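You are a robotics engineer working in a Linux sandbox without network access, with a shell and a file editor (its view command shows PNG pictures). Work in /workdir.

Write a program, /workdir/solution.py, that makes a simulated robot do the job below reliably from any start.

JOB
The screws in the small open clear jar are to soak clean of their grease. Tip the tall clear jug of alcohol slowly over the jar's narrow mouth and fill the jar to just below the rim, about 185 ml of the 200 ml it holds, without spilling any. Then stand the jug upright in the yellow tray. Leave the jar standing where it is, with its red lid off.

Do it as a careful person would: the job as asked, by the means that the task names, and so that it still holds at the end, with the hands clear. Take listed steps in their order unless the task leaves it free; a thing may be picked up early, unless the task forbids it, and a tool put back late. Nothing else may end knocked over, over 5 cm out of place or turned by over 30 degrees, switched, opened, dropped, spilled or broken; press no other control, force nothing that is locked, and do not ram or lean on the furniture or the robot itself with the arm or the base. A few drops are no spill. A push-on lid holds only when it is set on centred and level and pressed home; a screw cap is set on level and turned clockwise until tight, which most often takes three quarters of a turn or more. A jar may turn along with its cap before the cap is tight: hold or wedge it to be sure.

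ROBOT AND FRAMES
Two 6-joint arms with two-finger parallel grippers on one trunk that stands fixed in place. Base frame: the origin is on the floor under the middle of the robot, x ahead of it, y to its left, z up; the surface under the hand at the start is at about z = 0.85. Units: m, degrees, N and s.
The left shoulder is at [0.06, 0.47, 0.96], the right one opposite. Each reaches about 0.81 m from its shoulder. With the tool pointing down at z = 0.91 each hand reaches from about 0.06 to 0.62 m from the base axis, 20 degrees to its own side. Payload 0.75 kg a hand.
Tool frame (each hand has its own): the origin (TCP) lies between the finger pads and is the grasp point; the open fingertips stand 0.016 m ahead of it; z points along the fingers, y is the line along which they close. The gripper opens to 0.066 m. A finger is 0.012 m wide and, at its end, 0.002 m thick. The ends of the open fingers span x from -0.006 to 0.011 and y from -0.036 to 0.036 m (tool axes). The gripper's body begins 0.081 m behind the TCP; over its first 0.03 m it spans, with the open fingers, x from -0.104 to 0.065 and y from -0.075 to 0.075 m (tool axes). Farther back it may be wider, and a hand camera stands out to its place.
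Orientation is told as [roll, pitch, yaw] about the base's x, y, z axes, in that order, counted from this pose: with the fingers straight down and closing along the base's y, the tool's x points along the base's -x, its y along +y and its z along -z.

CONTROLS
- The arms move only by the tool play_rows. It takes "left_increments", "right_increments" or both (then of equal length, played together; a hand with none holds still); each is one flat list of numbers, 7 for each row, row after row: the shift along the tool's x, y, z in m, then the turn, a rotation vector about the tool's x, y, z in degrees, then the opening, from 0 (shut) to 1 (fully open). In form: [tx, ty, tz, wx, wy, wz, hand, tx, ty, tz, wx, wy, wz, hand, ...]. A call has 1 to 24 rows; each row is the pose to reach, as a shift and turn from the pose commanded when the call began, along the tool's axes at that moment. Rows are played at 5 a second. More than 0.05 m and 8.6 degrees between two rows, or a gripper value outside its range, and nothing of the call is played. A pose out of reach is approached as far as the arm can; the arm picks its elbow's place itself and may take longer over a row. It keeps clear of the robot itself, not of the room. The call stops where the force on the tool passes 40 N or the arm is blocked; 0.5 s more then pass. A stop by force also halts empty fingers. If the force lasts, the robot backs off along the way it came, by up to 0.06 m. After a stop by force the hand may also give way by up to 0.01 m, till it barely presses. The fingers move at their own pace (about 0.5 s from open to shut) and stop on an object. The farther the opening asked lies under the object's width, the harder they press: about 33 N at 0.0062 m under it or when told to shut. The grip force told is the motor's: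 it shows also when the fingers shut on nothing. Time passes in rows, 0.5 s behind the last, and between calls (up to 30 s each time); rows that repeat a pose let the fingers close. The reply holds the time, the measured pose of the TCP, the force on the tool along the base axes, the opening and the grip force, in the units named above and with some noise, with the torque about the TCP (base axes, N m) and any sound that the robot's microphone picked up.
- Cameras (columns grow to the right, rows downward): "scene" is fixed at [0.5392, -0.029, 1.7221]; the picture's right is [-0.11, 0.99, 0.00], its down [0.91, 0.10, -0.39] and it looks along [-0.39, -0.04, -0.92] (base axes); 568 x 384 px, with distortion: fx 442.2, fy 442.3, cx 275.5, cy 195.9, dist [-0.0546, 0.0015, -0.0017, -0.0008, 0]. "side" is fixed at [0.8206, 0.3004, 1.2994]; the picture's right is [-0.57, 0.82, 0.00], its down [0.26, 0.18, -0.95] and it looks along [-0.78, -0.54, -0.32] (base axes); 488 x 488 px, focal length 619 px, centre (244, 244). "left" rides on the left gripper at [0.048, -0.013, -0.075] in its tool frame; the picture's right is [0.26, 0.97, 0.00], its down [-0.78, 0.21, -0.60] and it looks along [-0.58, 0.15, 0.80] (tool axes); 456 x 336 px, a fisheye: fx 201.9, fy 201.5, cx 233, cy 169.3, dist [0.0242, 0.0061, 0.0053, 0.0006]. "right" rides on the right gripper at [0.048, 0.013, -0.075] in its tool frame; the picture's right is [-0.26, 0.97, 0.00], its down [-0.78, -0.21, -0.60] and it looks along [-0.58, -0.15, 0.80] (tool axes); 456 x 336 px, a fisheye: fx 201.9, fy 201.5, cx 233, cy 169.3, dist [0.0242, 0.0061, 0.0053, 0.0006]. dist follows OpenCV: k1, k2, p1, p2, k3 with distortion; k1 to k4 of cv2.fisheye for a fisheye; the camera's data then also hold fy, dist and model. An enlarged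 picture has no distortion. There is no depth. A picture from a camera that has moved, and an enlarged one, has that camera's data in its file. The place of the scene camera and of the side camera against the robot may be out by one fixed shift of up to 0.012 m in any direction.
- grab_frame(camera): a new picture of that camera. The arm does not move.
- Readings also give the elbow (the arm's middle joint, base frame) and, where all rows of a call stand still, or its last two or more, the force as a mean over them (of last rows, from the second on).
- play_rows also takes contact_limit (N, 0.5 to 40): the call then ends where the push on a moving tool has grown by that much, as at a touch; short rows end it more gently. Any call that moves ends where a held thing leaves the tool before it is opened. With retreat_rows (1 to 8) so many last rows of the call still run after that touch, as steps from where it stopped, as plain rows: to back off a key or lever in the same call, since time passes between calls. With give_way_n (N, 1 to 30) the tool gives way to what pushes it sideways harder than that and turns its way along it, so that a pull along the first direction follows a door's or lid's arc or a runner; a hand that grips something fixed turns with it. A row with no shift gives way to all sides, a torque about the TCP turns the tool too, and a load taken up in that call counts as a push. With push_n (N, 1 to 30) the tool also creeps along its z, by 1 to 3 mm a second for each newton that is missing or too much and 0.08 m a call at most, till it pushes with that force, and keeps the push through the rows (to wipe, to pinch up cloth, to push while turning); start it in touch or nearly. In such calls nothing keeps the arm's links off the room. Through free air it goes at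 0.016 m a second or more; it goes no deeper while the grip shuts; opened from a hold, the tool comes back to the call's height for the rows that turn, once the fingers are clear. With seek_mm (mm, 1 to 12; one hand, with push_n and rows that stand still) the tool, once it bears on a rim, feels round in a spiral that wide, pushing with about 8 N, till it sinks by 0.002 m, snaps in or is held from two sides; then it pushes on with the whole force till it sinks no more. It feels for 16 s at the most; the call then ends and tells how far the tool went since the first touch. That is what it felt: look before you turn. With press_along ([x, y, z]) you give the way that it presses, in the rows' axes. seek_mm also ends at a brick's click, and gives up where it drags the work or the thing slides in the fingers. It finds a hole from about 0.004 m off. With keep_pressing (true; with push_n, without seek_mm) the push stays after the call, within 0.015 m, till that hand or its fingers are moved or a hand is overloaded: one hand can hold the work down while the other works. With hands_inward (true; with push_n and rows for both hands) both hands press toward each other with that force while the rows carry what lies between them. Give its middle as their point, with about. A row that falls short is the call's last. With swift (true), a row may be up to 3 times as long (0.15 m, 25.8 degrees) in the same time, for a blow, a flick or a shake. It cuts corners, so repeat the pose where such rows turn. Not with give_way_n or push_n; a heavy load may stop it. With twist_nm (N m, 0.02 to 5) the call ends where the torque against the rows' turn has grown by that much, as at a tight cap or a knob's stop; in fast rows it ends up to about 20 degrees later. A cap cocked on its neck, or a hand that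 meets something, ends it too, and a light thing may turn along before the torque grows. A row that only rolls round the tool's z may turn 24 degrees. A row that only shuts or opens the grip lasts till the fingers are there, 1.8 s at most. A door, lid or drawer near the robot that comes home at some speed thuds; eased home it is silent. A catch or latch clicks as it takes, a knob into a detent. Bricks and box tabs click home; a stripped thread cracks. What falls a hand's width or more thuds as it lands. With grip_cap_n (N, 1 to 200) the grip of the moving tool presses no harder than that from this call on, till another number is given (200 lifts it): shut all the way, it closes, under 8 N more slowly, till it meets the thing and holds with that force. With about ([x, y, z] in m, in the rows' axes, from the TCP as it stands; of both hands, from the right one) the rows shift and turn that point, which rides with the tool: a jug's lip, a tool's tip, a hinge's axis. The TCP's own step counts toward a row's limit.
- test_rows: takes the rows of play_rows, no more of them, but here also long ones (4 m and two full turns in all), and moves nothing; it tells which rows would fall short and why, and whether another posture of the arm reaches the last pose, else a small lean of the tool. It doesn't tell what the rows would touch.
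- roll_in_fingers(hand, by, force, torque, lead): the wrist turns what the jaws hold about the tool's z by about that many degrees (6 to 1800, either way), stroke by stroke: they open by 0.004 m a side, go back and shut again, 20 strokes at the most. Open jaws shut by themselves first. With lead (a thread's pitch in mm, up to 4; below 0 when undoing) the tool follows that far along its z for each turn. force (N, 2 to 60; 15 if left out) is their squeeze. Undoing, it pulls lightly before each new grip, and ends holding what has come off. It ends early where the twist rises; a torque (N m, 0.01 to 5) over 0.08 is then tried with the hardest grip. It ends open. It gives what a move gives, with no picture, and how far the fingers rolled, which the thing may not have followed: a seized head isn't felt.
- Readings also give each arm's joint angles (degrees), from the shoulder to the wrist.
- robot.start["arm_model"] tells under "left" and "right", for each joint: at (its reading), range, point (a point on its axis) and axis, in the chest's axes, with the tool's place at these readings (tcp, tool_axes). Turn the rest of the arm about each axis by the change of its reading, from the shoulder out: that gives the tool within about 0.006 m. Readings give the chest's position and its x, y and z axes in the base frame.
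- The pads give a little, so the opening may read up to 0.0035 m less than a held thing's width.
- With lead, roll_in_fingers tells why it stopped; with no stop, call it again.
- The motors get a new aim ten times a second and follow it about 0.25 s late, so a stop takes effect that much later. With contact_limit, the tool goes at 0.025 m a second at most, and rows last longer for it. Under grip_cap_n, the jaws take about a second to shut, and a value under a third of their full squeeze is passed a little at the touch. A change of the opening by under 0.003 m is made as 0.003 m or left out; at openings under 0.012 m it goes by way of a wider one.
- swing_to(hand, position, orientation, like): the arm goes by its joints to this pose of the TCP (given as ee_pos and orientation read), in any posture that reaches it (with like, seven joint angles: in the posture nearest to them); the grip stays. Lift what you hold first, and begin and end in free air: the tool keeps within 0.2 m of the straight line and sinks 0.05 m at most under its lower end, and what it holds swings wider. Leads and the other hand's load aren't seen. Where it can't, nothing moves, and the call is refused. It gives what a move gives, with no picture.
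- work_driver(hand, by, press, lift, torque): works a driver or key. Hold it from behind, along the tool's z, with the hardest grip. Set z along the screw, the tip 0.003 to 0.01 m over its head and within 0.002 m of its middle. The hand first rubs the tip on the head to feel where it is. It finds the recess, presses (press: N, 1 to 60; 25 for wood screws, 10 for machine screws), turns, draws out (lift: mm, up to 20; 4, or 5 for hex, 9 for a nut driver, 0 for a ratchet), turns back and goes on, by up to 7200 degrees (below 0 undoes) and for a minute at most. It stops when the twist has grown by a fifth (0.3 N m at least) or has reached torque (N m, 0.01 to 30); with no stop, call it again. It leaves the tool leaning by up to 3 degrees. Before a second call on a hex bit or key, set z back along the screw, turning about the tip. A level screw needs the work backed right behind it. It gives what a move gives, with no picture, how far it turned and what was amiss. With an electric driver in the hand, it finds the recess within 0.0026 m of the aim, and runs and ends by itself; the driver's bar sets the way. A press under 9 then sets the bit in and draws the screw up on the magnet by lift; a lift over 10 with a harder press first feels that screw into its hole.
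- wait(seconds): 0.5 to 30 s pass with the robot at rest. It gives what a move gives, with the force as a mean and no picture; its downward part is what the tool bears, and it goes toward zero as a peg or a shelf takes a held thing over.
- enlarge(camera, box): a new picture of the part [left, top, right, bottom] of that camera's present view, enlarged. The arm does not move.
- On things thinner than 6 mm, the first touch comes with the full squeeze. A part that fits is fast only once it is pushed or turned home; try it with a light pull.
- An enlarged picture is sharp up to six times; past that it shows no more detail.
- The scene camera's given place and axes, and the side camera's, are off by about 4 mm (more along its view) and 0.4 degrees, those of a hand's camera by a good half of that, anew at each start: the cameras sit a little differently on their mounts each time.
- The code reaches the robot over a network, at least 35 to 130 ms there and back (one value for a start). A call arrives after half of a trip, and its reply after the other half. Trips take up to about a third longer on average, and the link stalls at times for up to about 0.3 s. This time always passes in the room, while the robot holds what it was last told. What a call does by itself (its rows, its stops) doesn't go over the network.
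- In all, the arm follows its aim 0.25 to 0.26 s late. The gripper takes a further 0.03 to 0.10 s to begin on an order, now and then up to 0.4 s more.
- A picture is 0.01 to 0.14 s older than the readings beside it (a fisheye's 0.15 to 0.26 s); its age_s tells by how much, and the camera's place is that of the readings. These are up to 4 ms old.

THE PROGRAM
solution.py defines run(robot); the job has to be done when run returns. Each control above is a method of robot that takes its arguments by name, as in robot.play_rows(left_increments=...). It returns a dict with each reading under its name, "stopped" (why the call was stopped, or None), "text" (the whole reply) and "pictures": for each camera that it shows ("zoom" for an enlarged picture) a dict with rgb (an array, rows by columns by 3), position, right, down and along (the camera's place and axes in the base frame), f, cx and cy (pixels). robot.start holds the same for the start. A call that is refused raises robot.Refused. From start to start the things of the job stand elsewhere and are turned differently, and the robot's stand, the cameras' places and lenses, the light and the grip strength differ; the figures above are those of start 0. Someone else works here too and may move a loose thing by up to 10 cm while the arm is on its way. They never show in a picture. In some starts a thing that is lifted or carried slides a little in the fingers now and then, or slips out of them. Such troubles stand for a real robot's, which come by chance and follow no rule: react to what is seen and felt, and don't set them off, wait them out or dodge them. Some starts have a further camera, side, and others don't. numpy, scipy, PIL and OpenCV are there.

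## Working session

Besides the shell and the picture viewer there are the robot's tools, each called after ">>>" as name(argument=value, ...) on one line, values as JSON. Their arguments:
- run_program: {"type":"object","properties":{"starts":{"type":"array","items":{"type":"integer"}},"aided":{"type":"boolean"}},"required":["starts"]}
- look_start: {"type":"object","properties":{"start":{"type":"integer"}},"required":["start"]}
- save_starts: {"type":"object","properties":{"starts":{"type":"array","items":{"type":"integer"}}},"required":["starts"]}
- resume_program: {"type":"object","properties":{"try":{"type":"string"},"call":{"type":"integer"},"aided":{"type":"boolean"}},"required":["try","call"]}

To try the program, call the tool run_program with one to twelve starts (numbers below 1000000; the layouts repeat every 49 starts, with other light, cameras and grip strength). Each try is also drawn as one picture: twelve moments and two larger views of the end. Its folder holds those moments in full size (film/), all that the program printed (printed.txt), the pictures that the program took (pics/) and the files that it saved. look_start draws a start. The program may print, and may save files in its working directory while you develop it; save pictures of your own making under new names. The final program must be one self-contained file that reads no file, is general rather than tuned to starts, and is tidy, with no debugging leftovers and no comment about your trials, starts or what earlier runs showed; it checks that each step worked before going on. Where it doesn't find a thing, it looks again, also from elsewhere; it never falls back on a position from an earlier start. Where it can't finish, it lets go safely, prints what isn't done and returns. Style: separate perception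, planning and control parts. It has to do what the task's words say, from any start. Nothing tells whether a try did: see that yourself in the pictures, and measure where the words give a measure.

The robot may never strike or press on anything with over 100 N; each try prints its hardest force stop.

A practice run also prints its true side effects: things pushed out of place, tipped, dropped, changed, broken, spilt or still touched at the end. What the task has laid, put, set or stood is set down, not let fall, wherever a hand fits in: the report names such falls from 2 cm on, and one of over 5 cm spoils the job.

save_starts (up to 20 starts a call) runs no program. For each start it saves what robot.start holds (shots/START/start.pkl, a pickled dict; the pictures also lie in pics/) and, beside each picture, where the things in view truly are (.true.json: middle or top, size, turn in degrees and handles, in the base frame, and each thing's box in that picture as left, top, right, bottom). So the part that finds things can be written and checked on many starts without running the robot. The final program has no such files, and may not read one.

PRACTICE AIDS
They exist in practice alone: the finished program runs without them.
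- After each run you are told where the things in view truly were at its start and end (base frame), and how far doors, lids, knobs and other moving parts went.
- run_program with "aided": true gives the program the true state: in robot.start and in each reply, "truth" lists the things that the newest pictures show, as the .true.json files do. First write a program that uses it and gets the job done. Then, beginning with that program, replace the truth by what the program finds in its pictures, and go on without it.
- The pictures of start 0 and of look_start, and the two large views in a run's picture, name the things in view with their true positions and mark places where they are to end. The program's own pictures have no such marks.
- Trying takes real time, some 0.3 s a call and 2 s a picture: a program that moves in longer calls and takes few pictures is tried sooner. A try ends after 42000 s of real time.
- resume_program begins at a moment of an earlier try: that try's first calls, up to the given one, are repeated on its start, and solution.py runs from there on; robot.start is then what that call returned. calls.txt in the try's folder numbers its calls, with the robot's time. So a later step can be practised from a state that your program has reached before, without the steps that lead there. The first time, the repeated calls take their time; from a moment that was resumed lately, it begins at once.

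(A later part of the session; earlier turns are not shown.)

>>> run_program(starts=[2,24,21,1,25,20,4,0,7,38,14,27], aided=true)

```text
start 2: the program ran to its end; ended at 114 s after 91 calls; force stops 0; side effects: none; picture: runs/012_start2/film.png
truly, at the start (base frame, m): alcohol jug middle [0.454, -0.27, 0.91], turned -97.0 degrees; screw jar middle [0.455, 0.001, 0.891], turned -141.0 degrees; kitting tray floor top [0.325, -0.133, 0.853], turned -90.0 degrees; kitting tray middle [0.325, -0.133, 0.865], turned -90.0 degrees; lid middle [0.4, 0.3, 0.857], turned -90.0 degrees; hub bearing middle [0.61, 0.41, 0.875], slid to 0.0 (shut 0.0, open 0.006); wheel hub middle [0.61, 0.41, 0.861], turned -90.0 degrees; hub bearing middle [0.63, 0.325, 0.875], slid to 0.0 (shut 0.0, open 0.006); cable lug middle [0.612, 0.605, 0.856], turned -78.0 degrees; wheel hub middle [0.63, 0.325, 0.861], turned -90.0 degrees; cable lug middle [0.6, 0.68, 0.856], turned -90.0 degrees; power bank middle [0.6, -0.22, 0.86], turned 10.0 degrees; battery drawer middle [0.44, -0.271, 0.743], slid to 0.0 (shut 0.0, open 0.32)
truly, at the end (base frame, m): alcohol jug middle [0.321, -0.131, 0.914], turned -67.0 degrees; screw jar middle [0.455, 0.001, 0.891], turned -141.0 degrees; kitting tray floor top [0.325, -0.133, 0.853], turned -90.0 degrees; lid middle [0.4, 0.3, 0.857], turned -90.0 degrees
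truly, parts that move: hub bearing slides from 0 (shut) to 6 (open) mm: 0 at the start, 0 to 0 on the way, 0 at the end; battery drawer slides from 0 (shut) to 320 (open) mm: 0 at the start, 0 to 0 on the way, 0 at the end; wheel drawer slides from 0 (shut) to 320 (open) mm: 0 at the start, 0 to 0 on the way, 0 at the end; load stand ram slides from 0 (shut) to 60 (open) mm: -0 at the start, -0 to -0 on the way, -0 at the end; load stand zero button slides from 0 (shut) to 3 (open) mm: -0 at the start, -0 to -0 on the way, -0 at the end; frame drawer slides from 0 (shut) to 320 (open) mm: 0 at the start, 0 to 0 on the way, 0 at the end; load stand lever turns from 0 (shut) to 75 (open) degrees: -0 at the start, -0 to -0 on the way, -0 at the end; arbor press ram slides from 0 (shut) to 60 (open) mm: -0 at the start, -0 to -0 on the way, -0 at the end
Done: the jar holds about 184 ml and the jug stands in the tray.

start 24: the program ran to its end; ended at 63 s after 54 calls; force stops 5, the hardest at 40 N; side effects: alcohol jug is still touched; picture: runs/012_start24/film.png
truly, at the start (base frame, m): alcohol jug middle [0.416, -0.123, 0.91], turned 173.0 degrees; screw jar middle [0.464, 0.04, 0.891], turned 168.0 degrees; kitting tray floor top [0.275, -0.113, 0.853], turned -90.0 degrees; kitting tray middle [0.275, -0.113, 0.865], turned -90.0 degrees; lid middle [0.35, 0.25, 0.857], turned -90.0 degrees; test cube middle [0.55, 0.1, 0.865], turned -80.0 degrees; power bank middle [0.55, -0.27, 0.86], turned 10.0 degrees; power bank middle [0.56, -0.12, 0.86], turned -10.0 degrees; test cube middle [0.58, 0.03, 0.865], turned -105.0 degrees; battery drawer middle [0.39, -0.321, 0.743], slid to 0.0 (shut 0.0, open 0.32)
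truly, at the end (base frame, m): alcohol jug middle [0.458, 0.098, 0.948], turned 161.0 degrees; screw jar middle [0.461, 0.025, 0.891], turned 173.0 degrees; kitting tray floor top [0.275, -0.113, 0.853], turned -90.0 degrees; test cube middle [0.55, 0.1, 0.865], turned -80.0 degrees; test cube middle [0.58, 0.03, 0.865], turned -105.0 degrees; lid middle [0.35, 0.25, 0.857], turned -90.0 degrees; hub bearing middle [0.58, 0.275, 0.875], slid to 0.0 (shut 0.0, open 0.006); wheel hub middle [0.58, 0.275, 0.861], turned -90.0 degrees; power bank middle [0.56, -0.12, 0.86], turned -10.0 degrees; kitting tray middle [0.275, -0.113, 0.865], turned -90.0 degrees; hub bearing middle [0.56, 0.36, 0.875], slid to 0.0 (shut 0.0, open 0.006); wheel hub middle [0.56, 0.36, 0.861], turned -90.0 degrees; arbor press ram middle [0.77, 0.13, 1.041], slid to -0.0 (shut 0.0, open 0.06); load stand zero button middle [0.743, -0.063, 0.886], slid to -0.0 (shut 0.0, open 0.003); arbor press lever middle [0.796, 0.082, 1.184], turned to -0.0 degrees (shut 0.0, open 75.0); power bank middle [0.55, -0.27, 0.86], turned 10.0 degrees
truly, parts that move: battery drawer slides from 0 (shut) to 320 (open) mm: 0 at the start, 0 to 0 on the way, 0 at the end; hub bearing slides from 0 (shut) to 6 (open) mm: 0 at the start, 0 to 0 on the way, 0 at the end; load stand ram slides from 0 (shut) to 60 (open) mm: -0 at the start, -0 to -0 on the way, -0 at the end; load stand zero button slides from 0 (shut) to 3 (open) mm: -0 at the start, -0 to -0 on the way, -0 at the end; wheel drawer slides from 0 (shut) to 320 (open) mm: 0 at the start, 0 to 0 on the way, 0 at the end; arbor press ram slides from 0 (shut) to 60 (open) mm: -0 at the start, -0 to -0 on the way, -0 at the end; arbor press lever turns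 from 0 (shut) to 75 (open) degrees: -0 at the start, -0 to -0 on the way, -0 at the end; crimper ram slides from 0 (shut) to 47 (open) mm: -0 at the start, -0 to -0 on the way, -0 at the end
Pouring from another direction, because the right arm was stopped (stopped in row 5 (right hand): the force on the tool passed its limit at 40 N (the readings are from after the stop); the commanded pose is now the measured one)
A step failed, because the right arm was stopped (stopped in row 4 (right hand): the force on the tool passed its limit at 40 N (the readings are from after the stop); the commanded pose is now the measured one)
The hands are not yet free, because the right arm was stopped (stopped in row 3 (right hand): the force on the tool passed its limit at 40 N (the readings are from after the stop); the commanded pose is now the measured one)
The hands are not yet free, because the right arm was stopped (stopped in row 3 (right hand): the force on the tool passed its limit at 40 N (the readings are from after the stop); the commanded pose is now the measured one)
The hands are not yet free, because the right arm was stopped (stopped in row 2 (right hand): the force on the tool passed its limit at 40 N (the readings are from after the stop); the commanded pose is now the measured one)
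Not done: the jar is not full, it holds about 0 ml.
Not done: the jug is not seen standing in the tray.

start 21: the program ran to its end; ended at 102 s after 88 calls; force stops 0; side effects: none; picture: runs/012_start21/film.png
truly, at the start (base frame, m): alcohol jug middle [0.489, -0.188, 0.91], turned -79.0 degrees; screw jar middle [0.491, -0.014, 0.891], turned 122.0 degrees; kitting tray floor top [0.351, 0.007, 0.853], turned -88.0 degrees; kitting tray middle [0.351, 0.007, 0.865], turned -88.0 degrees; lid middle [0.4, 0.2, 0.857], turned -90.0 degrees; power bank middle [0.61, -0.17, 0.86], turned -10.0 degrees; test cube middle [0.6, 0.05, 0.865], turned -80.0 degrees; power bank middle [0.6, -0.32, 0.86], turned 10.0 degrees
truly, at the end (base frame, m): alcohol jug middle [0.361, 0.002, 0.914], turned -24.0 degrees; screw jar middle [0.491, -0.014, 0.891], turned 122.0 degrees; kitting tray floor top [0.351, 0.007, 0.853], turned -88.0 degrees; lid middle [0.4, 0.2, 0.857], turned -90.0 degrees
truly, parts that move: battery drawer slides from 0 (shut) to 320 (open) mm: 0 at the start, 0 to 0 on the way, 0 at the end; load stand ram slides from 0 (shut) to 60 (open) mm: -0 at the start, -0 to -0 on the way, -0 at the end; load stand zero button slides from 0 (shut) to 3 (open) mm: -0 at the start, -0 to -0 on the way, -0 at the end; load stand lever turns from 0 (shut) to 75 (open) degrees: -0 at the start, -0 to -0 on the way, -0 at the end; wheel drawer slides from 0 (shut) to 320 (open) mm: 0 at the start, 0 to 0 on the way, 0 at the end; arbor press ram slides from 0 (shut) to 60 (open) mm: -0 at the start, -0 to -0 on the way, -0 at the end; hub bearing slides from 0 (shut) to 6 (open) mm: 0 at the start, 0 to 0 on the way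, 0 at the end; frame drawer slides from 0 (shut) to 320 (open) mm: 0 at the start, 0 to 0 on the way, 0 at the end
Done: the jar holds about 184 ml and the jug stands in the tray.

start 1: the program ran to its end; ended at 103 s after 87 calls; force stops 0; side effects: none; picture: runs/012_start1/film.png
truly, at the start (base frame, m): alcohol jug middle [0.422, -0.201, 0.91], turned -5.0 degrees; screw jar middle [0.498, 0.016, 0.891], turned 158.0 degrees; kitting tray floor top [0.35, 0.047, 0.853], turned 88.0 degrees; kitting tray middle [0.35, 0.047, 0.865], turned 88.0 degrees; lid middle [0.35, 0.25, 0.857], turned -90.0 degrees; test cube middle [0.55, 0.1, 0.865], turned -80.0 degrees; power bank middle [0.56, -0.12, 0.86], turned -10.0 degrees; test cube middle [0.58, 0.03, 0.865], turned -105.0 degrees; power bank middle [0.55, -0.27, 0.86], turned 10.0 degrees; hub bearing middle [0.58, 0.275, 0.875], slid to 0.0 (shut 0.0, open 0.006)
truly, at the end (base frame, m): alcohol jug middle [0.359, 0.016, 0.914], turned 96.0 degrees; screw jar middle [0.498, 0.016, 0.891], turned 158.0 degrees; kitting tray floor top [0.35, 0.047, 0.853], turned 88.0 degrees; lid middle [0.35, 0.25, 0.857], turned -90.0 degrees; hub bearing middle [0.56, 0.36, 0.875], slid to 0.0 (shut 0.0, open 0.006); cable lug middle [0.562, 0.555, 0.856], turned -78.0 degrees
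truly, parts that move: hub bearing slides from 0 (shut) to 6 (open) mm: 0 at the start, 0 to 0 on the way, 0 at the end; battery drawer slides from 0 (shut) to 320 (open) mm: 0 at the start, 0 to 0 on the way, 0 at the end; wheel drawer slides from 0 (shut) to 320 (open) mm: 0 at the start, 0 to 0 on the way, 0 at the end; load stand ram slides from 0 (shut) to 60 (open) mm: -0 at the start, -0 to -0 on the way, -0 at the end; load stand zero button slides from 0 (shut) to 3 (open) mm: -0 at the start, -0 to -0 on the way, -0 at the end; load stand lever turns from 0 (shut) to 75 (open) degrees: -0 at the start, -0 to -0 on the way, -0 at the end; frame drawer slides from 0 (shut) to 320 (open) mm: 0 at the start, 0 to 0 on the way, 0 at the end; arbor press ram slides from 0 (shut) to 60 (open) mm: -0 at the start, -0 to -0 on the way, -0 at the end
Done: the jar holds about 184 ml and the jug stands in the tray.

start 25: the program ran to its end; ended at 96 s after 84 calls; force stops 0; side effects: none; picture: runs/012_start25/film.png
truly, at the start (base frame, m): alcohol jug middle [0.442, -0.126, 0.91], turned 124.0 degrees; screw jar middle [0.436, 0.044, 0.891], turned -151.0 degrees; kitting tray floor top [0.275, 0.011, 0.853], turned -90.0 degrees; kitting tray middle [0.275, 0.011, 0.865], turned -90.0 degrees; lid middle [0.35, 0.25, 0.857], turned -90.0 degrees; test cube middle [0.55, 0.1, 0.865], turned -80.0 degrees; power bank middle [0.56, -0.12, 0.86], turned -10.0 degrees; power bank middle [0.55, -0.27, 0.86], turned 10.0 degrees; test cube middle [0.58, 0.03, 0.865], turned -105.0 degrees; hub bearing middle [0.58, 0.275, 0.875], slid to 0.0 (shut 0.0, open 0.006)
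truly, at the end (base frame, m): alcohol jug middle [0.28, 0.014, 0.914], turned 157.0 degrees; screw jar middle [0.436, 0.044, 0.891], turned -151.0 degrees; kitting tray floor top [0.275, 0.011, 0.853], turned -90.0 degrees; lid middle [0.35, 0.25, 0.857], turned -90.0 degrees; hub bearing middle [0.56, 0.36, 0.875], slid to 0.0 (shut 0.0, open 0.006); cable lug middle [0.562, 0.555, 0.856], turned -78.0 degrees
truly, parts that move: hub bearing slides from 0 (shut) to 6 (open) mm: 0 at the start, 0 to 0 on the way, 0 at the end; battery drawer slides from 0 (shut) to 320 (open) mm: 0 at the start, 0 to 0 on the way, 0 at the end; load stand ram slides from 0 (shut) to 60 (open) mm: -0 at the start, -0 to -0 on the way, -0 at the end; load stand zero button slides from 0 (shut) to 3 (open) mm: -0 at the start, -0 to -0 on the way, -0 at the end; wheel drawer slides from 0 (shut) to 320 (open) mm: 0 at the start, 0 to 0 on the way, 0 at the end; load stand lever turns from 0 (shut) to 75 (open) degrees: -0 at the start, -0 to -0 on the way, -0 at the end; arbor press ram slides from 0 (shut) to 60 (open) mm: -0 at the start, -0 to -0 on the way, -0 at the end; arbor press lever turns from 0 (shut) to 75 (open) degrees: -0 at the start, -0 to -0 on the way, -0 at the end
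Done: the jar holds about 186 ml and the jug stands in the tray.

start 20: the program ran to its end; ended at 90 s after 79 calls; force stops 0; side effects: none; picture: runs/012_start20/film.png
truly, at the start (base frame, m): alcohol jug middle [0.422, -0.208, 0.91], turned -109.0 degrees; screw jar middle [0.396, 0.015, 0.891], turned 92.0 degrees; kitting tray floor top [0.275, -0.126, 0.853], turned -90.0 degrees; kitting tray middle [0.275, -0.126, 0.865], turned -90.0 degrees; hub bearing middle [0.56, 0.36, 0.875], slid to 0.0 (shut 0.0, open 0.006); cable lug middle [0.562, 0.555, 0.856], turned -78.0 degrees; wheel hub middle [0.56, 0.36, 0.861], turned -90.0 degrees; lid middle [0.35, 0.25, 0.857], turned -90.0 degrees; cable lug middle [0.55, 0.63, 0.856], turned -90.0 degrees; hub bearing middle [0.58, 0.275, 0.875], slid to 0.0 (shut 0.0, open 0.006); wheel hub middle [0.58, 0.275, 0.861], turned -90.0 degrees; power bank middle [0.55, -0.27, 0.86], turned 10.0 degrees; power bank middle [0.56, -0.12, 0.86], turned -10.0 degrees; crimper ram middle [0.78, 0.42, 1.014], slid to -0.0 (shut 0.0, open 0.047); crimper lever middle [0.806, 0.377, 1.125], turned to -0.0 degrees (shut 0.0, open 75.0); battery drawer middle [0.39, -0.321, 0.743], slid to 0.0 (shut 0.0, open 0.32)
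truly, at the end (base frame, m): alcohol jug middle [0.27, -0.123, 0.914], turned -96.0 degrees; screw jar middle [0.396, 0.015, 0.891], turned 92.0 degrees; kitting tray floor top [0.275, -0.126, 0.853], turned -90.0 degrees; lid middle [0.35, 0.25, 0.857], turned -90.0 degrees; hub bearing middle [0.56, 0.36, 0.875], slid to 0.0 (shut 0.0, open 0.006); cable lug middle [0.562, 0.555, 0.856], turned -78.0 degrees
truly, parts that move: hub bearing slides from 0 (shut) to 6 (open) mm: 0 at the start, 0 to 0 on the way, 0 at the end; crimper ram slides from 0 (shut) to 47 (open) mm: -0 at the start, -0 to -0 on the way, -0 at the end; crimper lever turns from 0 (shut) to 75 (open) degrees: -0 at the start, -0 to -0 on the way, -0 at the end; battery drawer slides from 0 (shut) to 320 (open) mm: 0 at the start, 0 to 0 on the way, 0 at the end; wheel drawer slides from 0 (shut) to 320 (open) mm: 0 at the start, 0 to 0 on the way, 0 at the end; load stand ram slides from 0 (shut) to 60 (open) mm: -0 at the start, -0 to -0 on the way, -0 at the end; load stand zero button slides from 0 (shut) to 3 (open) mm: -0 at the start, -0 to -0 on the way, -0 at the end; frame drawer slides from 0 (shut) to 320 (open) mm: 0 at the start, 0 to 0 on the way, 0 at the end
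Done: the jar holds about 186 ml and the jug stands in the tray.

start 4: the program ran to its end; ended at 251 s after 203 calls; force stops 0; side effects: none; picture: runs/012_start4/film.png
truly, at the start (base frame, m): alcohol jug middle [0.425, -0.221, 0.91], turned -38.0 degrees; screw jar middle [0.405, -0.068, 0.891], turned -16.0 degrees; kitting tray floor top [0.275, -0.118, 0.853], turned -90.0 degrees; hub bearing middle [0.56, 0.36, 0.875], slid to 0.0 (shut 0.0, open 0.006); cable lug middle [0.562, 0.555, 0.856], turned -78.0 degrees; wheel hub middle [0.56, 0.36, 0.861], turned -90.0 degrees; lid middle [0.35, 0.25, 0.857], turned -90.0 degrees; power bank middle [0.55, -0.27, 0.86], turned 10.0 degrees; cable lug middle [0.55, 0.63, 0.856], turned -90.0 degrees; hub bearing middle [0.58, 0.275, 0.875], slid to 0.0 (shut 0.0, open 0.006); wheel hub middle [0.58, 0.275, 0.861], turned -90.0 degrees; crimper ram middle [0.78, 0.42, 1.014], slid to -0.0 (shut 0.0, open 0.047); battery drawer middle [0.39, -0.321, 0.743], slid to 0.0 (shut 0.0, open 0.32); kitting tray middle [0.275, -0.118, 0.865], turned -90.0 degrees; crimper lever middle [0.806, 0.377, 1.125], turned to -0.0 degrees (shut 0.0, open 75.0); power bank middle [0.56, -0.12, 0.86], turned -10.0 degrees
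truly, at the end (base frame, m): alcohol jug middle [0.275, -0.114, 0.914], turned -9.0 degrees; screw jar middle [0.405, -0.068, 0.891], turned -16.0 degrees; kitting tray floor top [0.275, -0.118, 0.853], turned -90.0 degrees; lid middle [0.35, 0.25, 0.857], turned -90.0 degrees; hub bearing middle [0.56, 0.36, 0.875], slid to 0.0 (shut 0.0, open 0.006); cable lug middle [0.562, 0.555, 0.856], turned -78.0 degrees
truly, parts that move: hub bearing slides from 0 (shut) to 6 (open) mm: 0 at the start, 0 to 0 on the way, 0 at the end; crimper ram slides from 0 (shut) to 47 (open) mm: -0 at the start, -0 to -0 on the way, -0 at the end; battery drawer slides from 0 (shut) to 320 (open) mm: 0 at the start, 0 to 0 on the way, 0 at the end; crimper lever turns from 0 (shut) to 75 (open) degrees: -0 at the start, -0 to -0 on the way, -0 at the end; wheel drawer slides from 0 (shut) to 320 (open) mm: 0 at the start, 0 to 0 on the way, 0 at the end; load stand ram slides from 0 (shut) to 60 (open) mm: -0 at the start, -0 to -0 on the way, -0 at the end; load stand zero button slides from 0 (shut) to 3 (open) mm: -0 at the start, -0 to -0 on the way, -0 at the end; load stand lever turns from 0 (shut) to 75 (open) degrees: -0 at the start, -0 to -0 on the way, -0 at the end
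A step failed, because the jug has slid too far in the fingers
A step failed, because the jug has slid too far in the fingers
Pouring from another direction, because the cameras do not agree that the lip is over the jar
Done: the jar holds about 187 ml and the jug stands in the tray.

start 0: the program ran to its end; ended at 97 s after 84 calls; force stops 0; side effects: none; picture: runs/012_start0/film.png
truly, at the start (base frame, m): alcohol jug middle [0.435, -0.108, 0.91], turned 132.0 degrees; screw jar middle [0.347, 0.03, 0.891], turned -93.0 degrees; kitting tray floor top [0.275, -0.119, 0.853], turned -90.0 degrees; kitting tray middle [0.275, -0.119, 0.865], turned -90.0 degrees; lid middle [0.35, 0.25, 0.857], turned -90.0 degrees; test cube middle [0.55, 0.1, 0.865], turned -80.0 degrees; power bank middle [0.55, -0.27, 0.86], turned 10.0 degrees; test cube middle [0.58, 0.03, 0.865], turned -105.0 degrees; power bank middle [0.56, -0.12, 0.86], turned -10.0 degrees; battery drawer middle [0.39, -0.321, 0.743], slid to 0.0 (shut 0.0, open 0.32); hub bearing middle [0.58, 0.275, 0.875], slid to 0.0 (shut 0.0, open 0.006)
truly, at the end (base frame, m): alcohol jug middle [0.274, -0.122, 0.914], turned 154.0 degrees; screw jar middle [0.347, 0.03, 0.891], turned -93.0 degrees; kitting tray floor top [0.276, -0.117, 0.853], turned -90.0 degrees; lid middle [0.35, 0.25, 0.857], turned -90.0 degrees; wheel hub middle [0.56, 0.36, 0.861], turned -90.0 degrees
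truly, parts that move: battery drawer slides from 0 (shut) to 320 (open) mm: 0 at the start, 0 to 0 on the way, 0 at the end; hub bearing slides from 0 (shut) to 6 (open) mm: 0 at the start, 0 to 0 on the way, 0 at the end; load stand ram slides from 0 (shut) to 60 (open) mm: -0 at the start, -0 to -0 on the way, -0 at the end; load stand zero button slides from 0 (shut) to 3 (open) mm: -0 at the start, -0 to -0 on the way, -0 at the end; wheel drawer slides from 0 (shut) to 320 (open) mm: 0 at the start, 0 to 0 on the way, 0 at the end; arbor press ram slides from 0 (shut) to 60 (open) mm: -0 at the start, -0 to -0 on the way, -0 at the end; load stand lever turns from 0 (shut) to 75 (open) degrees: -0 at the start, -0 to -0 on the way, -0 at the end; crimper ram slides from 0 (shut) to 47 (open) mm: -0 at the start, -0 to -0 on the way, -0 at the end
Done: the jar holds about 183 ml and the jug stands in the tray.

start 7: the program ran to its end; ended at 190 s after 172 calls; force stops 1, the hardest at 40 N; side effects: none; picture: runs/012_start7/film.png
truly, at the start (base frame, m): alcohol jug middle [0.495, 0.007, 0.91], turned -77.0 degrees; screw jar middle [0.549, 0.185, 0.891], turned 133.0 degrees; kitting tray floor top [0.342, 0.069, 0.853], turned -98.0 degrees; lid middle [0.35, 0.25, 0.857], turned -90.0 degrees; kitting tray middle [0.342, 0.069, 0.865], turned -98.0 degrees; power bank middle [0.56, -0.12, 0.86], turned -10.0 degrees; hub bearing middle [0.58, 0.275, 0.875], slid to 0.0 (shut 0.0, open 0.006); test cube middle [0.55, 0.1, 0.865], turned -80.0 degrees; hub bearing middle [0.56, 0.36, 0.875], slid to 0.0 (shut 0.0, open 0.006); wheel hub middle [0.58, 0.275, 0.861], turned -90.0 degrees; wheel hub middle [0.56, 0.36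, 0.861], turned -90.0 degrees; test cube middle [0.58, 0.03, 0.865], turned -105.0 degrees; power bank middle [0.55, -0.27, 0.86], turned 10.0 degrees
truly, at the end (base frame, m): alcohol jug middle [0.339, 0.06, 0.914], turned -48.0 degrees; screw jar middle [0.549, 0.185, 0.891], turned 133.0 degrees; kitting tray floor top [0.342, 0.069, 0.853], turned -98.0 degrees; lid middle [0.35, 0.25, 0.857], turned -90.0 degrees; wheel hub middle [0.56, 0.36, 0.861], turned -90.0 degrees
truly, parts that move: hub bearing slides from 0 (shut) to 6 (open) mm: 0 at the start, 0 to 0 on the way, 0 at the end; arbor press ram slides from 0 (shut) to 60 (open) mm: -0 at the start, -0 to -0 on the way, -0 at the end; crimper lever turns from 0 (shut) to 75 (open) degrees: -0 at the start, -0 to -0 on the way, -0 at the end; crimper ram slides from 0 (shut) to 47 (open) mm: -0 at the start, -0 to -0 on the way, -0 at the end; arbor press lever turns from 0 (shut) to 75 (open) degrees: -0 at the start, -0 to -0 on the way, -0 at the end; load stand zero button slides from 0 (shut) to 3 (open) mm: -0 at the start, -0 to -0 on the way, -0 at the end; load stand ram slides from 0 (shut) to 60 (open) mm: -0 at the start, -0 to -0 on the way, -0 at the end; battery drawer slides from 0 (shut) to 320 (open) mm: 0 at the start, 0 to 0 on the way, 0 at the end
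A step failed, because the left arm was stopped (stopped in row 4 (left hand): the force on the tool passed its limit at 40 N (the readings are from after the stop); the commanded pose is now the measured one)
A step failed, because the jug has slid too far in the fingers
Done: the jar holds about 185 ml and the jug stands in the tray.

start 38: the program ran to its end; ended at 299 s after 225 calls; force stops 0; side effects: spilled 2 ml, and the words allow no drop; picture: runs/012_start38/film.png
truly, at the start (base frame, m): alcohol jug middle [0.429, -0.179, 0.91], turned -87.0 degrees; screw jar middle [0.502, 0.183, 0.891], turned -31.0 degrees; kitting tray floor top [0.321, -0.004, 0.853], turned 88.0 degrees; kitting tray middle [0.321, -0.004, 0.865], turned 88.0 degrees; lid middle [0.4, 0.25, 0.857], turned -90.0 degrees; test cube middle [0.6, 0.1, 0.865], turned -80.0 degrees; test cube middle [0.63, 0.03, 0.865], turned -105.0 degrees; power bank middle [0.61, -0.12, 0.86], turned -10.0 degrees
truly, at the end (base frame, m): alcohol jug middle [0.321, -0.015, 0.914], turned -70.0 degrees; screw jar middle [0.502, 0.183, 0.891], turned -31.0 degrees; kitting tray floor top [0.321, -0.004, 0.853], turned 88.0 degrees; lid middle [0.4, 0.25, 0.857], turned -90.0 degrees
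truly, parts that move: battery drawer slides from 0 (shut) to 320 (open) mm: 0 at the start, 0 to 0 on the way, 0 at the end; wheel drawer slides from 0 (shut) to 320 (open) mm: 0 at the start, 0 to 0 on the way, 0 at the end; load stand ram slides from 0 (shut) to 60 (open) mm: -0 at the start, -0 to -0 on the way, -0 at the end; load stand zero button slides from 0 (shut) to 3 (open) mm: -0 at the start, -0 to -0 on the way, -0 at the end; frame drawer slides from 0 (shut) to 320 (open) mm: 0 at the start, 0 to 0 on the way, 0 at the end; load stand lever turns from 0 (shut) to 75 (open) degrees: -0 at the start, -0 to -0 on the way, -0 at the end; hub bearing slides from 0 (shut) to 6 (open) mm: 0 at the start, 0 to 0 on the way, 0 at the end; arbor press ram slides from 0 (shut) to 60 (open) mm: -0 at the start, -0 to -0 on the way, -0 at the end
A step failed, because the jug has slid too far in the fingers
Pouring from another direction, because the jar is not where it stood
Pouring from another direction, because the jar is not where it stood
Done: the jar holds about 182 ml and the jug stands in the tray.

start 14: the program ran to its end; ended at 188 s after 151 calls; force stops 0; side effects: none; picture: runs/012_start14/film.png
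truly, at the start (base frame, m): alcohol jug middle [0.3, -0.205, 0.91], turned 101.0 degrees; screw jar middle [0.472, 0.083, 0.891], turned -98.0 degrees; kitting tray floor top [0.287, -0.022, 0.853], turned 82.0 degrees; kitting tray middle [0.287, -0.022, 0.865], turned 82.0 degrees; lid middle [0.35, 0.2, 0.857], turned -90.0 degrees; power bank middle [0.56, -0.17, 0.86], turned -10.0 degrees; test cube middle [0.55, 0.05, 0.865], turned -80.0 degrees; power bank middle [0.55, -0.32, 0.86], turned 10.0 degrees; test cube middle [0.58, -0.02, 0.865], turned -105.0 degrees; hub bearing middle [0.58, 0.225, 0.875], slid to 0.0 (shut 0.0, open 0.006); battery drawer middle [0.39, -0.371, 0.743], slid to 0.0 (shut 0.0, open 0.32); wheel hub middle [0.58, 0.225, 0.861], turned -90.0 degrees
truly, at the end (base frame, m): alcohol jug middle [0.298, 0.001, 0.914], turned 63.0 degrees; screw jar middle [0.472, 0.083, 0.891], turned -97.0 degrees; kitting tray floor top [0.287, -0.022, 0.853], turned 82.0 degrees; lid middle [0.35, 0.2, 0.857], turned -90.0 degrees; cable lug middle [0.562, 0.505, 0.856], turned -78.0 degrees; cable lug middle [0.55, 0.58, 0.856], turned -90.0 degrees; battery drawer middle [0.39, -0.371, 0.743], slid to 0.0 (shut 0.0, open 0.32)
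truly, parts that move: hub bearing slides from 0 (shut) to 6 (open) mm: 0 at the start, 0 to 0 on the way, 0 at the end; battery drawer slides from 0 (shut) to 320 (open) mm: 0 at the start, 0 to 0 on the way, 0 at the end; wheel drawer slides from 0 (shut) to 320 (open) mm: 0 at the start, 0 to 0 on the way, 0 at the end; load stand zero button slides from 0 (shut) to 3 (open) mm: -0 at the start, -0 to -0 on the way, -0 at the end; arbor press ram slides from 0 (shut) to 60 (open) mm: -0 at the start, -0 to -0 on the way, -0 at the end; crimper ram slides from 0 (shut) to 47 (open) mm: -0 at the start, -0 to -0 on the way, -0 at the end; crimper lever turns from 0 (shut) to 75 (open) degrees: -0 at the start, -0 to -0 on the way, -0 at the end; arbor press lever turns from 0 (shut) to 75 (open) degrees: -0 at the start, -0 to -0 on the way, -0 at the end
Done: the jar holds about 186 ml and the jug stands in the tray.

start 27: the program ran to its end; ended at 90 s after 85 calls; force stops 0; side effects: none; picture: runs/012_start27/film.png
truly, at the start (base frame, m): alcohol jug middle [0.402, -0.328, 0.91], turned 46.0 degrees; screw jar middle [0.528, -0.049, 0.891], turned 33.0 degrees; kitting tray floor top [0.351, -0.151, 0.853], turned 91.0 degrees; kitting tray middle [0.351, -0.151, 0.865], turned 91.0 degrees; cable lug middle [0.612, 0.505, 0.856], turned -78.0 degrees; cable lug middle [0.6, 0.58, 0.856], turned -90.0 degrees; power bank middle [0.6, -0.32, 0.86], turned 10.0 degrees; hub bearing middle [0.61, 0.31, 0.875], slid to 0.0 (shut 0.0, open 0.006); wheel hub middle [0.61, 0.31, 0.861], turned -90.0 degrees; lid middle [0.4, 0.2, 0.857], turned -90.0 degrees; battery drawer middle [0.44, -0.371, 0.743], slid to 0.0 (shut 0.0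, open 0.32); power bank middle [0.61, -0.17, 0.86], turned -10.0 degrees; hub bearing middle [0.63, 0.225, 0.875], slid to 0.0 (shut 0.0, open 0.006); wheel hub middle [0.63, 0.225, 0.861], turned -90.0 degrees
truly, at the end (base frame, m): alcohol jug middle [0.354, -0.157, 0.914], turned 74.0 degrees; screw jar middle [0.528, -0.049, 0.891], turned 33.0 degrees; kitting tray floor top [0.351, -0.151, 0.853], turned 91.0 degrees; lid middle [0.4, 0.2, 0.857], turned -90.0 degrees; kitting tray middle [0.351, -0.151, 0.865], turned 91.0 degrees
truly, parts that move: hub bearing slides from 0 (shut) to 6 (open) mm: 0 at the start, 0 to 0 on the way, 0 at the end; battery drawer slides from 0 (shut) to 320 (open) mm: 0 at the start, 0 to 0 on the way, 0 at the end; wheel drawer slides from 0 (shut) to 320 (open) mm: 0 at the start, 0 to 0 on the way, 0 at the end; load stand ram slides from 0 (shut) to 60 (open) mm: -0 at the start, -0 to -0 on the way, -0 at the end; frame drawer slides from 0 (shut) to 320 (open) mm: 0 at the start, 0 to 0 on the way, 0 at the end; load stand zero button slides from 0 (shut) to 3 (open) mm: -0 at the start, -0 to -0 on the way, -0 at the end; arbor press ram slides from 0 (shut) to 60 (open) mm: -0 at the start, -0 to -0 on the way, -0 at the end; arbor press lever turns from 0 (shut) to 75 (open) degrees: -0 at the start, -0 to -0 on the way, -0 at the end
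Done: the jar holds about 182 ml and the jug stands in the tray.
```

```bash
cd /workdir; cut -c1-170 runs/012_start24/log.txt | sed -n 4,70p
```

```text
  8.7 #7 survey jug [ 426.1 -120.   970. ] jar [475.1  43.9 917. ] tray [ 286.6 -109.5  879.5] (1.19s)
  8.7 #7 plan_leg right lean 10 pours True tray True cost 2.9 (0.85s)
 16.0 #8 follow right n 20 err [-3.1 -0.3  3. ] 1.0 ease 14 z 1.0444 F 19 (0.01s)
 16.0 #9 fit_jug [-10.8  -7.5   2.7] lean 3.2 q 0.70 (0.25s)
 16.0 #9 jug_surface 46.5 V 310 score 0.44 (0.01s)
 18.4 #10 follow right n 7 err [-0.4  1.   1.1] 0.3 ease 35 z 0.9976 F 21 (0.01s)
 18.4 #11 fit_jug [1.  2.5 0.8] lean 0.2 q 0.68 (0.09s)
 18.4 #11 jug_surface 45.5 V 315 score 0.39 (0.01s)
 18.4 #11 reach_for offset [-9.8 -5.1  3.4] up [-0.0183  0.0546  0.9983] V 310 (0.40s)
 21.0 #12 follow right n 9 err [1.3 0.2 1.3] 0.6 ease 35 z 0.9461 F 8 (0.01s)
 21.0 #13 fit_jug [-0.6  3.1 -1.5] lean 0.2 q 0.64 (0.07s)
 22.2 #14 follow right n 2 err [-2.2  0.4 -2.1] 0.5 ease 41 z 0.9413 F 22 (0.00s)
 22.2 #15 fit_jug [0.  0.6 0.5] lean 0.1 q 0.63 (0.07s)
 23.5 #16 follow right n 2 err [ 0.6 -2.2 -0.7] 0.4 ease 41 z 0.9432 F 10 (0.00s)
 23.5 #17 fit_jug [ 0.2 -0.5  0. ] lean 0.1 q 0.65 (0.07s)
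 26.5 #20 search_held_jug [-2.7  3.9 -1.4] q 0.57 (0.14s)
 26.5 #20 track centre [  0.7 -34.9 -25. ] axis [-0.171 -0.018 -0.985] depth 25.1 q 0.57 gap 0.0027 tilt 1.4 2 (0.17s)
 28.4 #21 follow right n 5 err [-1.5  0.6 -7.3] 0.9 ease 37 z 0.9634 F 14 (0.01s)
 28.4 #22 track centre [  0.6 -34.9 -25.1] axis [-0.17  -0.015 -0.985] depth 25.2 q 0.57 gap 0.0027 tilt 1.3 1 (0.03s)
 29.8 #23 follow right n 3 err [ 0.7  0.4 -1. ] 0.2 ease 35 z 0.9743 F 13 (0.01s)
 29.8 #24 track centre [  0.6 -34.8 -25.2] axis [-0.17  -0.014 -0.985] depth 25.2 q 0.57 gap 0.0027 tilt 1.3 1 (0.03s)
 29.8 #25 track centre [  0.5 -34.8 -25.2] axis [-0.17  -0.014 -0.985] depth 25.2 q 0.57 gap 0.0027 tilt 1.3 1 (0.03s)
 34.2 #28 follow right n 14 err [ 2.6 -1.2  3.7] 0.4 ease 16 z 1.0695 F 21 (0.01s)
 34.2 #29 search_held_jug [ 0.1  0.  -0.1] q 0.52 (0.13s)
 34.2 #29 track centre [  0.5 -34.9 -25. ] axis [-0.167 -0.014 -0.986] depth 25.1 q 0.52 gap 0.0027 tilt 28.2 28 (0.16s)
 37.9 #30 follow left n 14 err [-3.6 -7.9  2.6] 1.8 ease 15 z 1.0805 F 6 (0.01s)
 41.4 #31 follow left n 14 err [-3.6 -2.3  2.4] 1.2 ease 39 z 1.0222 F 6 (0.01s)
 41.4 #34 take_places yaw -100.0 skew -50 brim 50.0 seen [0.9 8.  1.8] [-0.0182 -0.0117  0.9998] eye -96 0.28 (0.65s)
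 44.5 #35 follow right n 9 err [-0.5  0.5 -1.5] 0.3 ease -4 z 1.0135 F 7 (0.03s)
 44.5 #36 track centre [  0.6 -34.8 -25.4] axis [-0.168 -0.011 -0.986] depth 25.3 q 0.55 gap 0.0025 tilt 42.7 43 (0.03s)
 44.5 #37 track centre [  0.6 -34.7 -25.4] axis [-0.167 -0.011 -0.986] depth 25.4 q 0.54 gap 0.0025 tilt 42.8 43 (0.03s)
 44.5 #39 measure 1 exp [  0.1  -0.3  52.2  42.8] obs [  0.5  -5.0  56.9  42.3] -> [  0.9  -1.0  55.5  42.5] gap 20.8 hand -1.0 above 0.7 (0.20s)
 46.7 #40 follow SETBACK the right arm was stopped (stopped in row 5 (right hand): the force on the tool passed its limit at 40 N (the readings are from after the stop); 
 46.7 #41 track centre [  0.5 -34.8 -25.2] axis [-0.169 -0.009 -0.985] depth 25.0 q 0.53 gap 0.0025 tilt 42.1 42 (0.03s)
 46.7 #41 tilt after 41.8
 48.5 #42 follow SETBACK the right arm was stopped (stopped in row 4 (right hand): the force on the tool passed its limit at 40 N (the readings are from after the stop); 
 51.9 #43 follow left n 14 err [-1.4  1.   1.4] 1.4 ease 38 z 1.0830 F 8 (0.06s)
 55.3 #44 follow left n 14 err [ 2.7  6.1 -1. ] 1.8 ease 14 z 1.1493 F 8 (0.01s)
 55.3 #45 track centre [  0.2 -34.5 -25.4] axis [-0.172 -0.006 -0.985] depth 25.2 q 0.54 gap 0.0027 tilt 37.9 38 (0.03s)
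 56.7 #46 follow right n 3 err [ 0.4 -0.8  2.7] 0.4 ease -3 z 0.9934 F 29 (0.04s)
 56.7 #47 track centre [  0.3 -34.7 -25.3] axis [-0.173 -0.007 -0.985] depth 25.1 q 0.53 gap 0.0027 tilt 38.3 39 (0.03s)
 58.4 #48 follow SETBACK the right arm was stopped (stopped in row 3 (right hand): the force on the tool passed its limit at 40 N (the readings are from after the stop); 
 58.4 #49 track centre [  0.3 -34.6 -25.3] axis [-0.171 -0.007 -0.985] depth 25.1 q 0.54 gap 0.0027 tilt 36.8 37 (0.03s)
 59.6 #50 follow right n 2 err [ 2.6 -0.5 11.2] 1.3 ease -4 z 1.0021 F 37 (0.04s)
 59.6 #51 track centre [  0.3 -34.6 -25.3] axis [-0.173 -0.006 -0.985] depth 25.1 q 0.54 gap 0.0027 tilt 37.7 38 (0.03s)
 61.3 #52 follow SETBACK the right arm was stopped (stopped in row 3 (right hand): the force on the tool passed its limit at 40 N (the readings are from after the stop); 
 61.3 #53 track centre [  0.3 -34.6 -25.3] axis [-0.171 -0.007 -0.985] depth 25.1 q 0.54 gap 0.0027 tilt 36.2 36 (0.03s)
 62.5 #54 follow SETBACK the right arm was stopped (stopped in row 2 (right hand): the force on the tool passed its limit at 40 N (the readings are from after the stop); 
 62.5 #54 end real 1080
```

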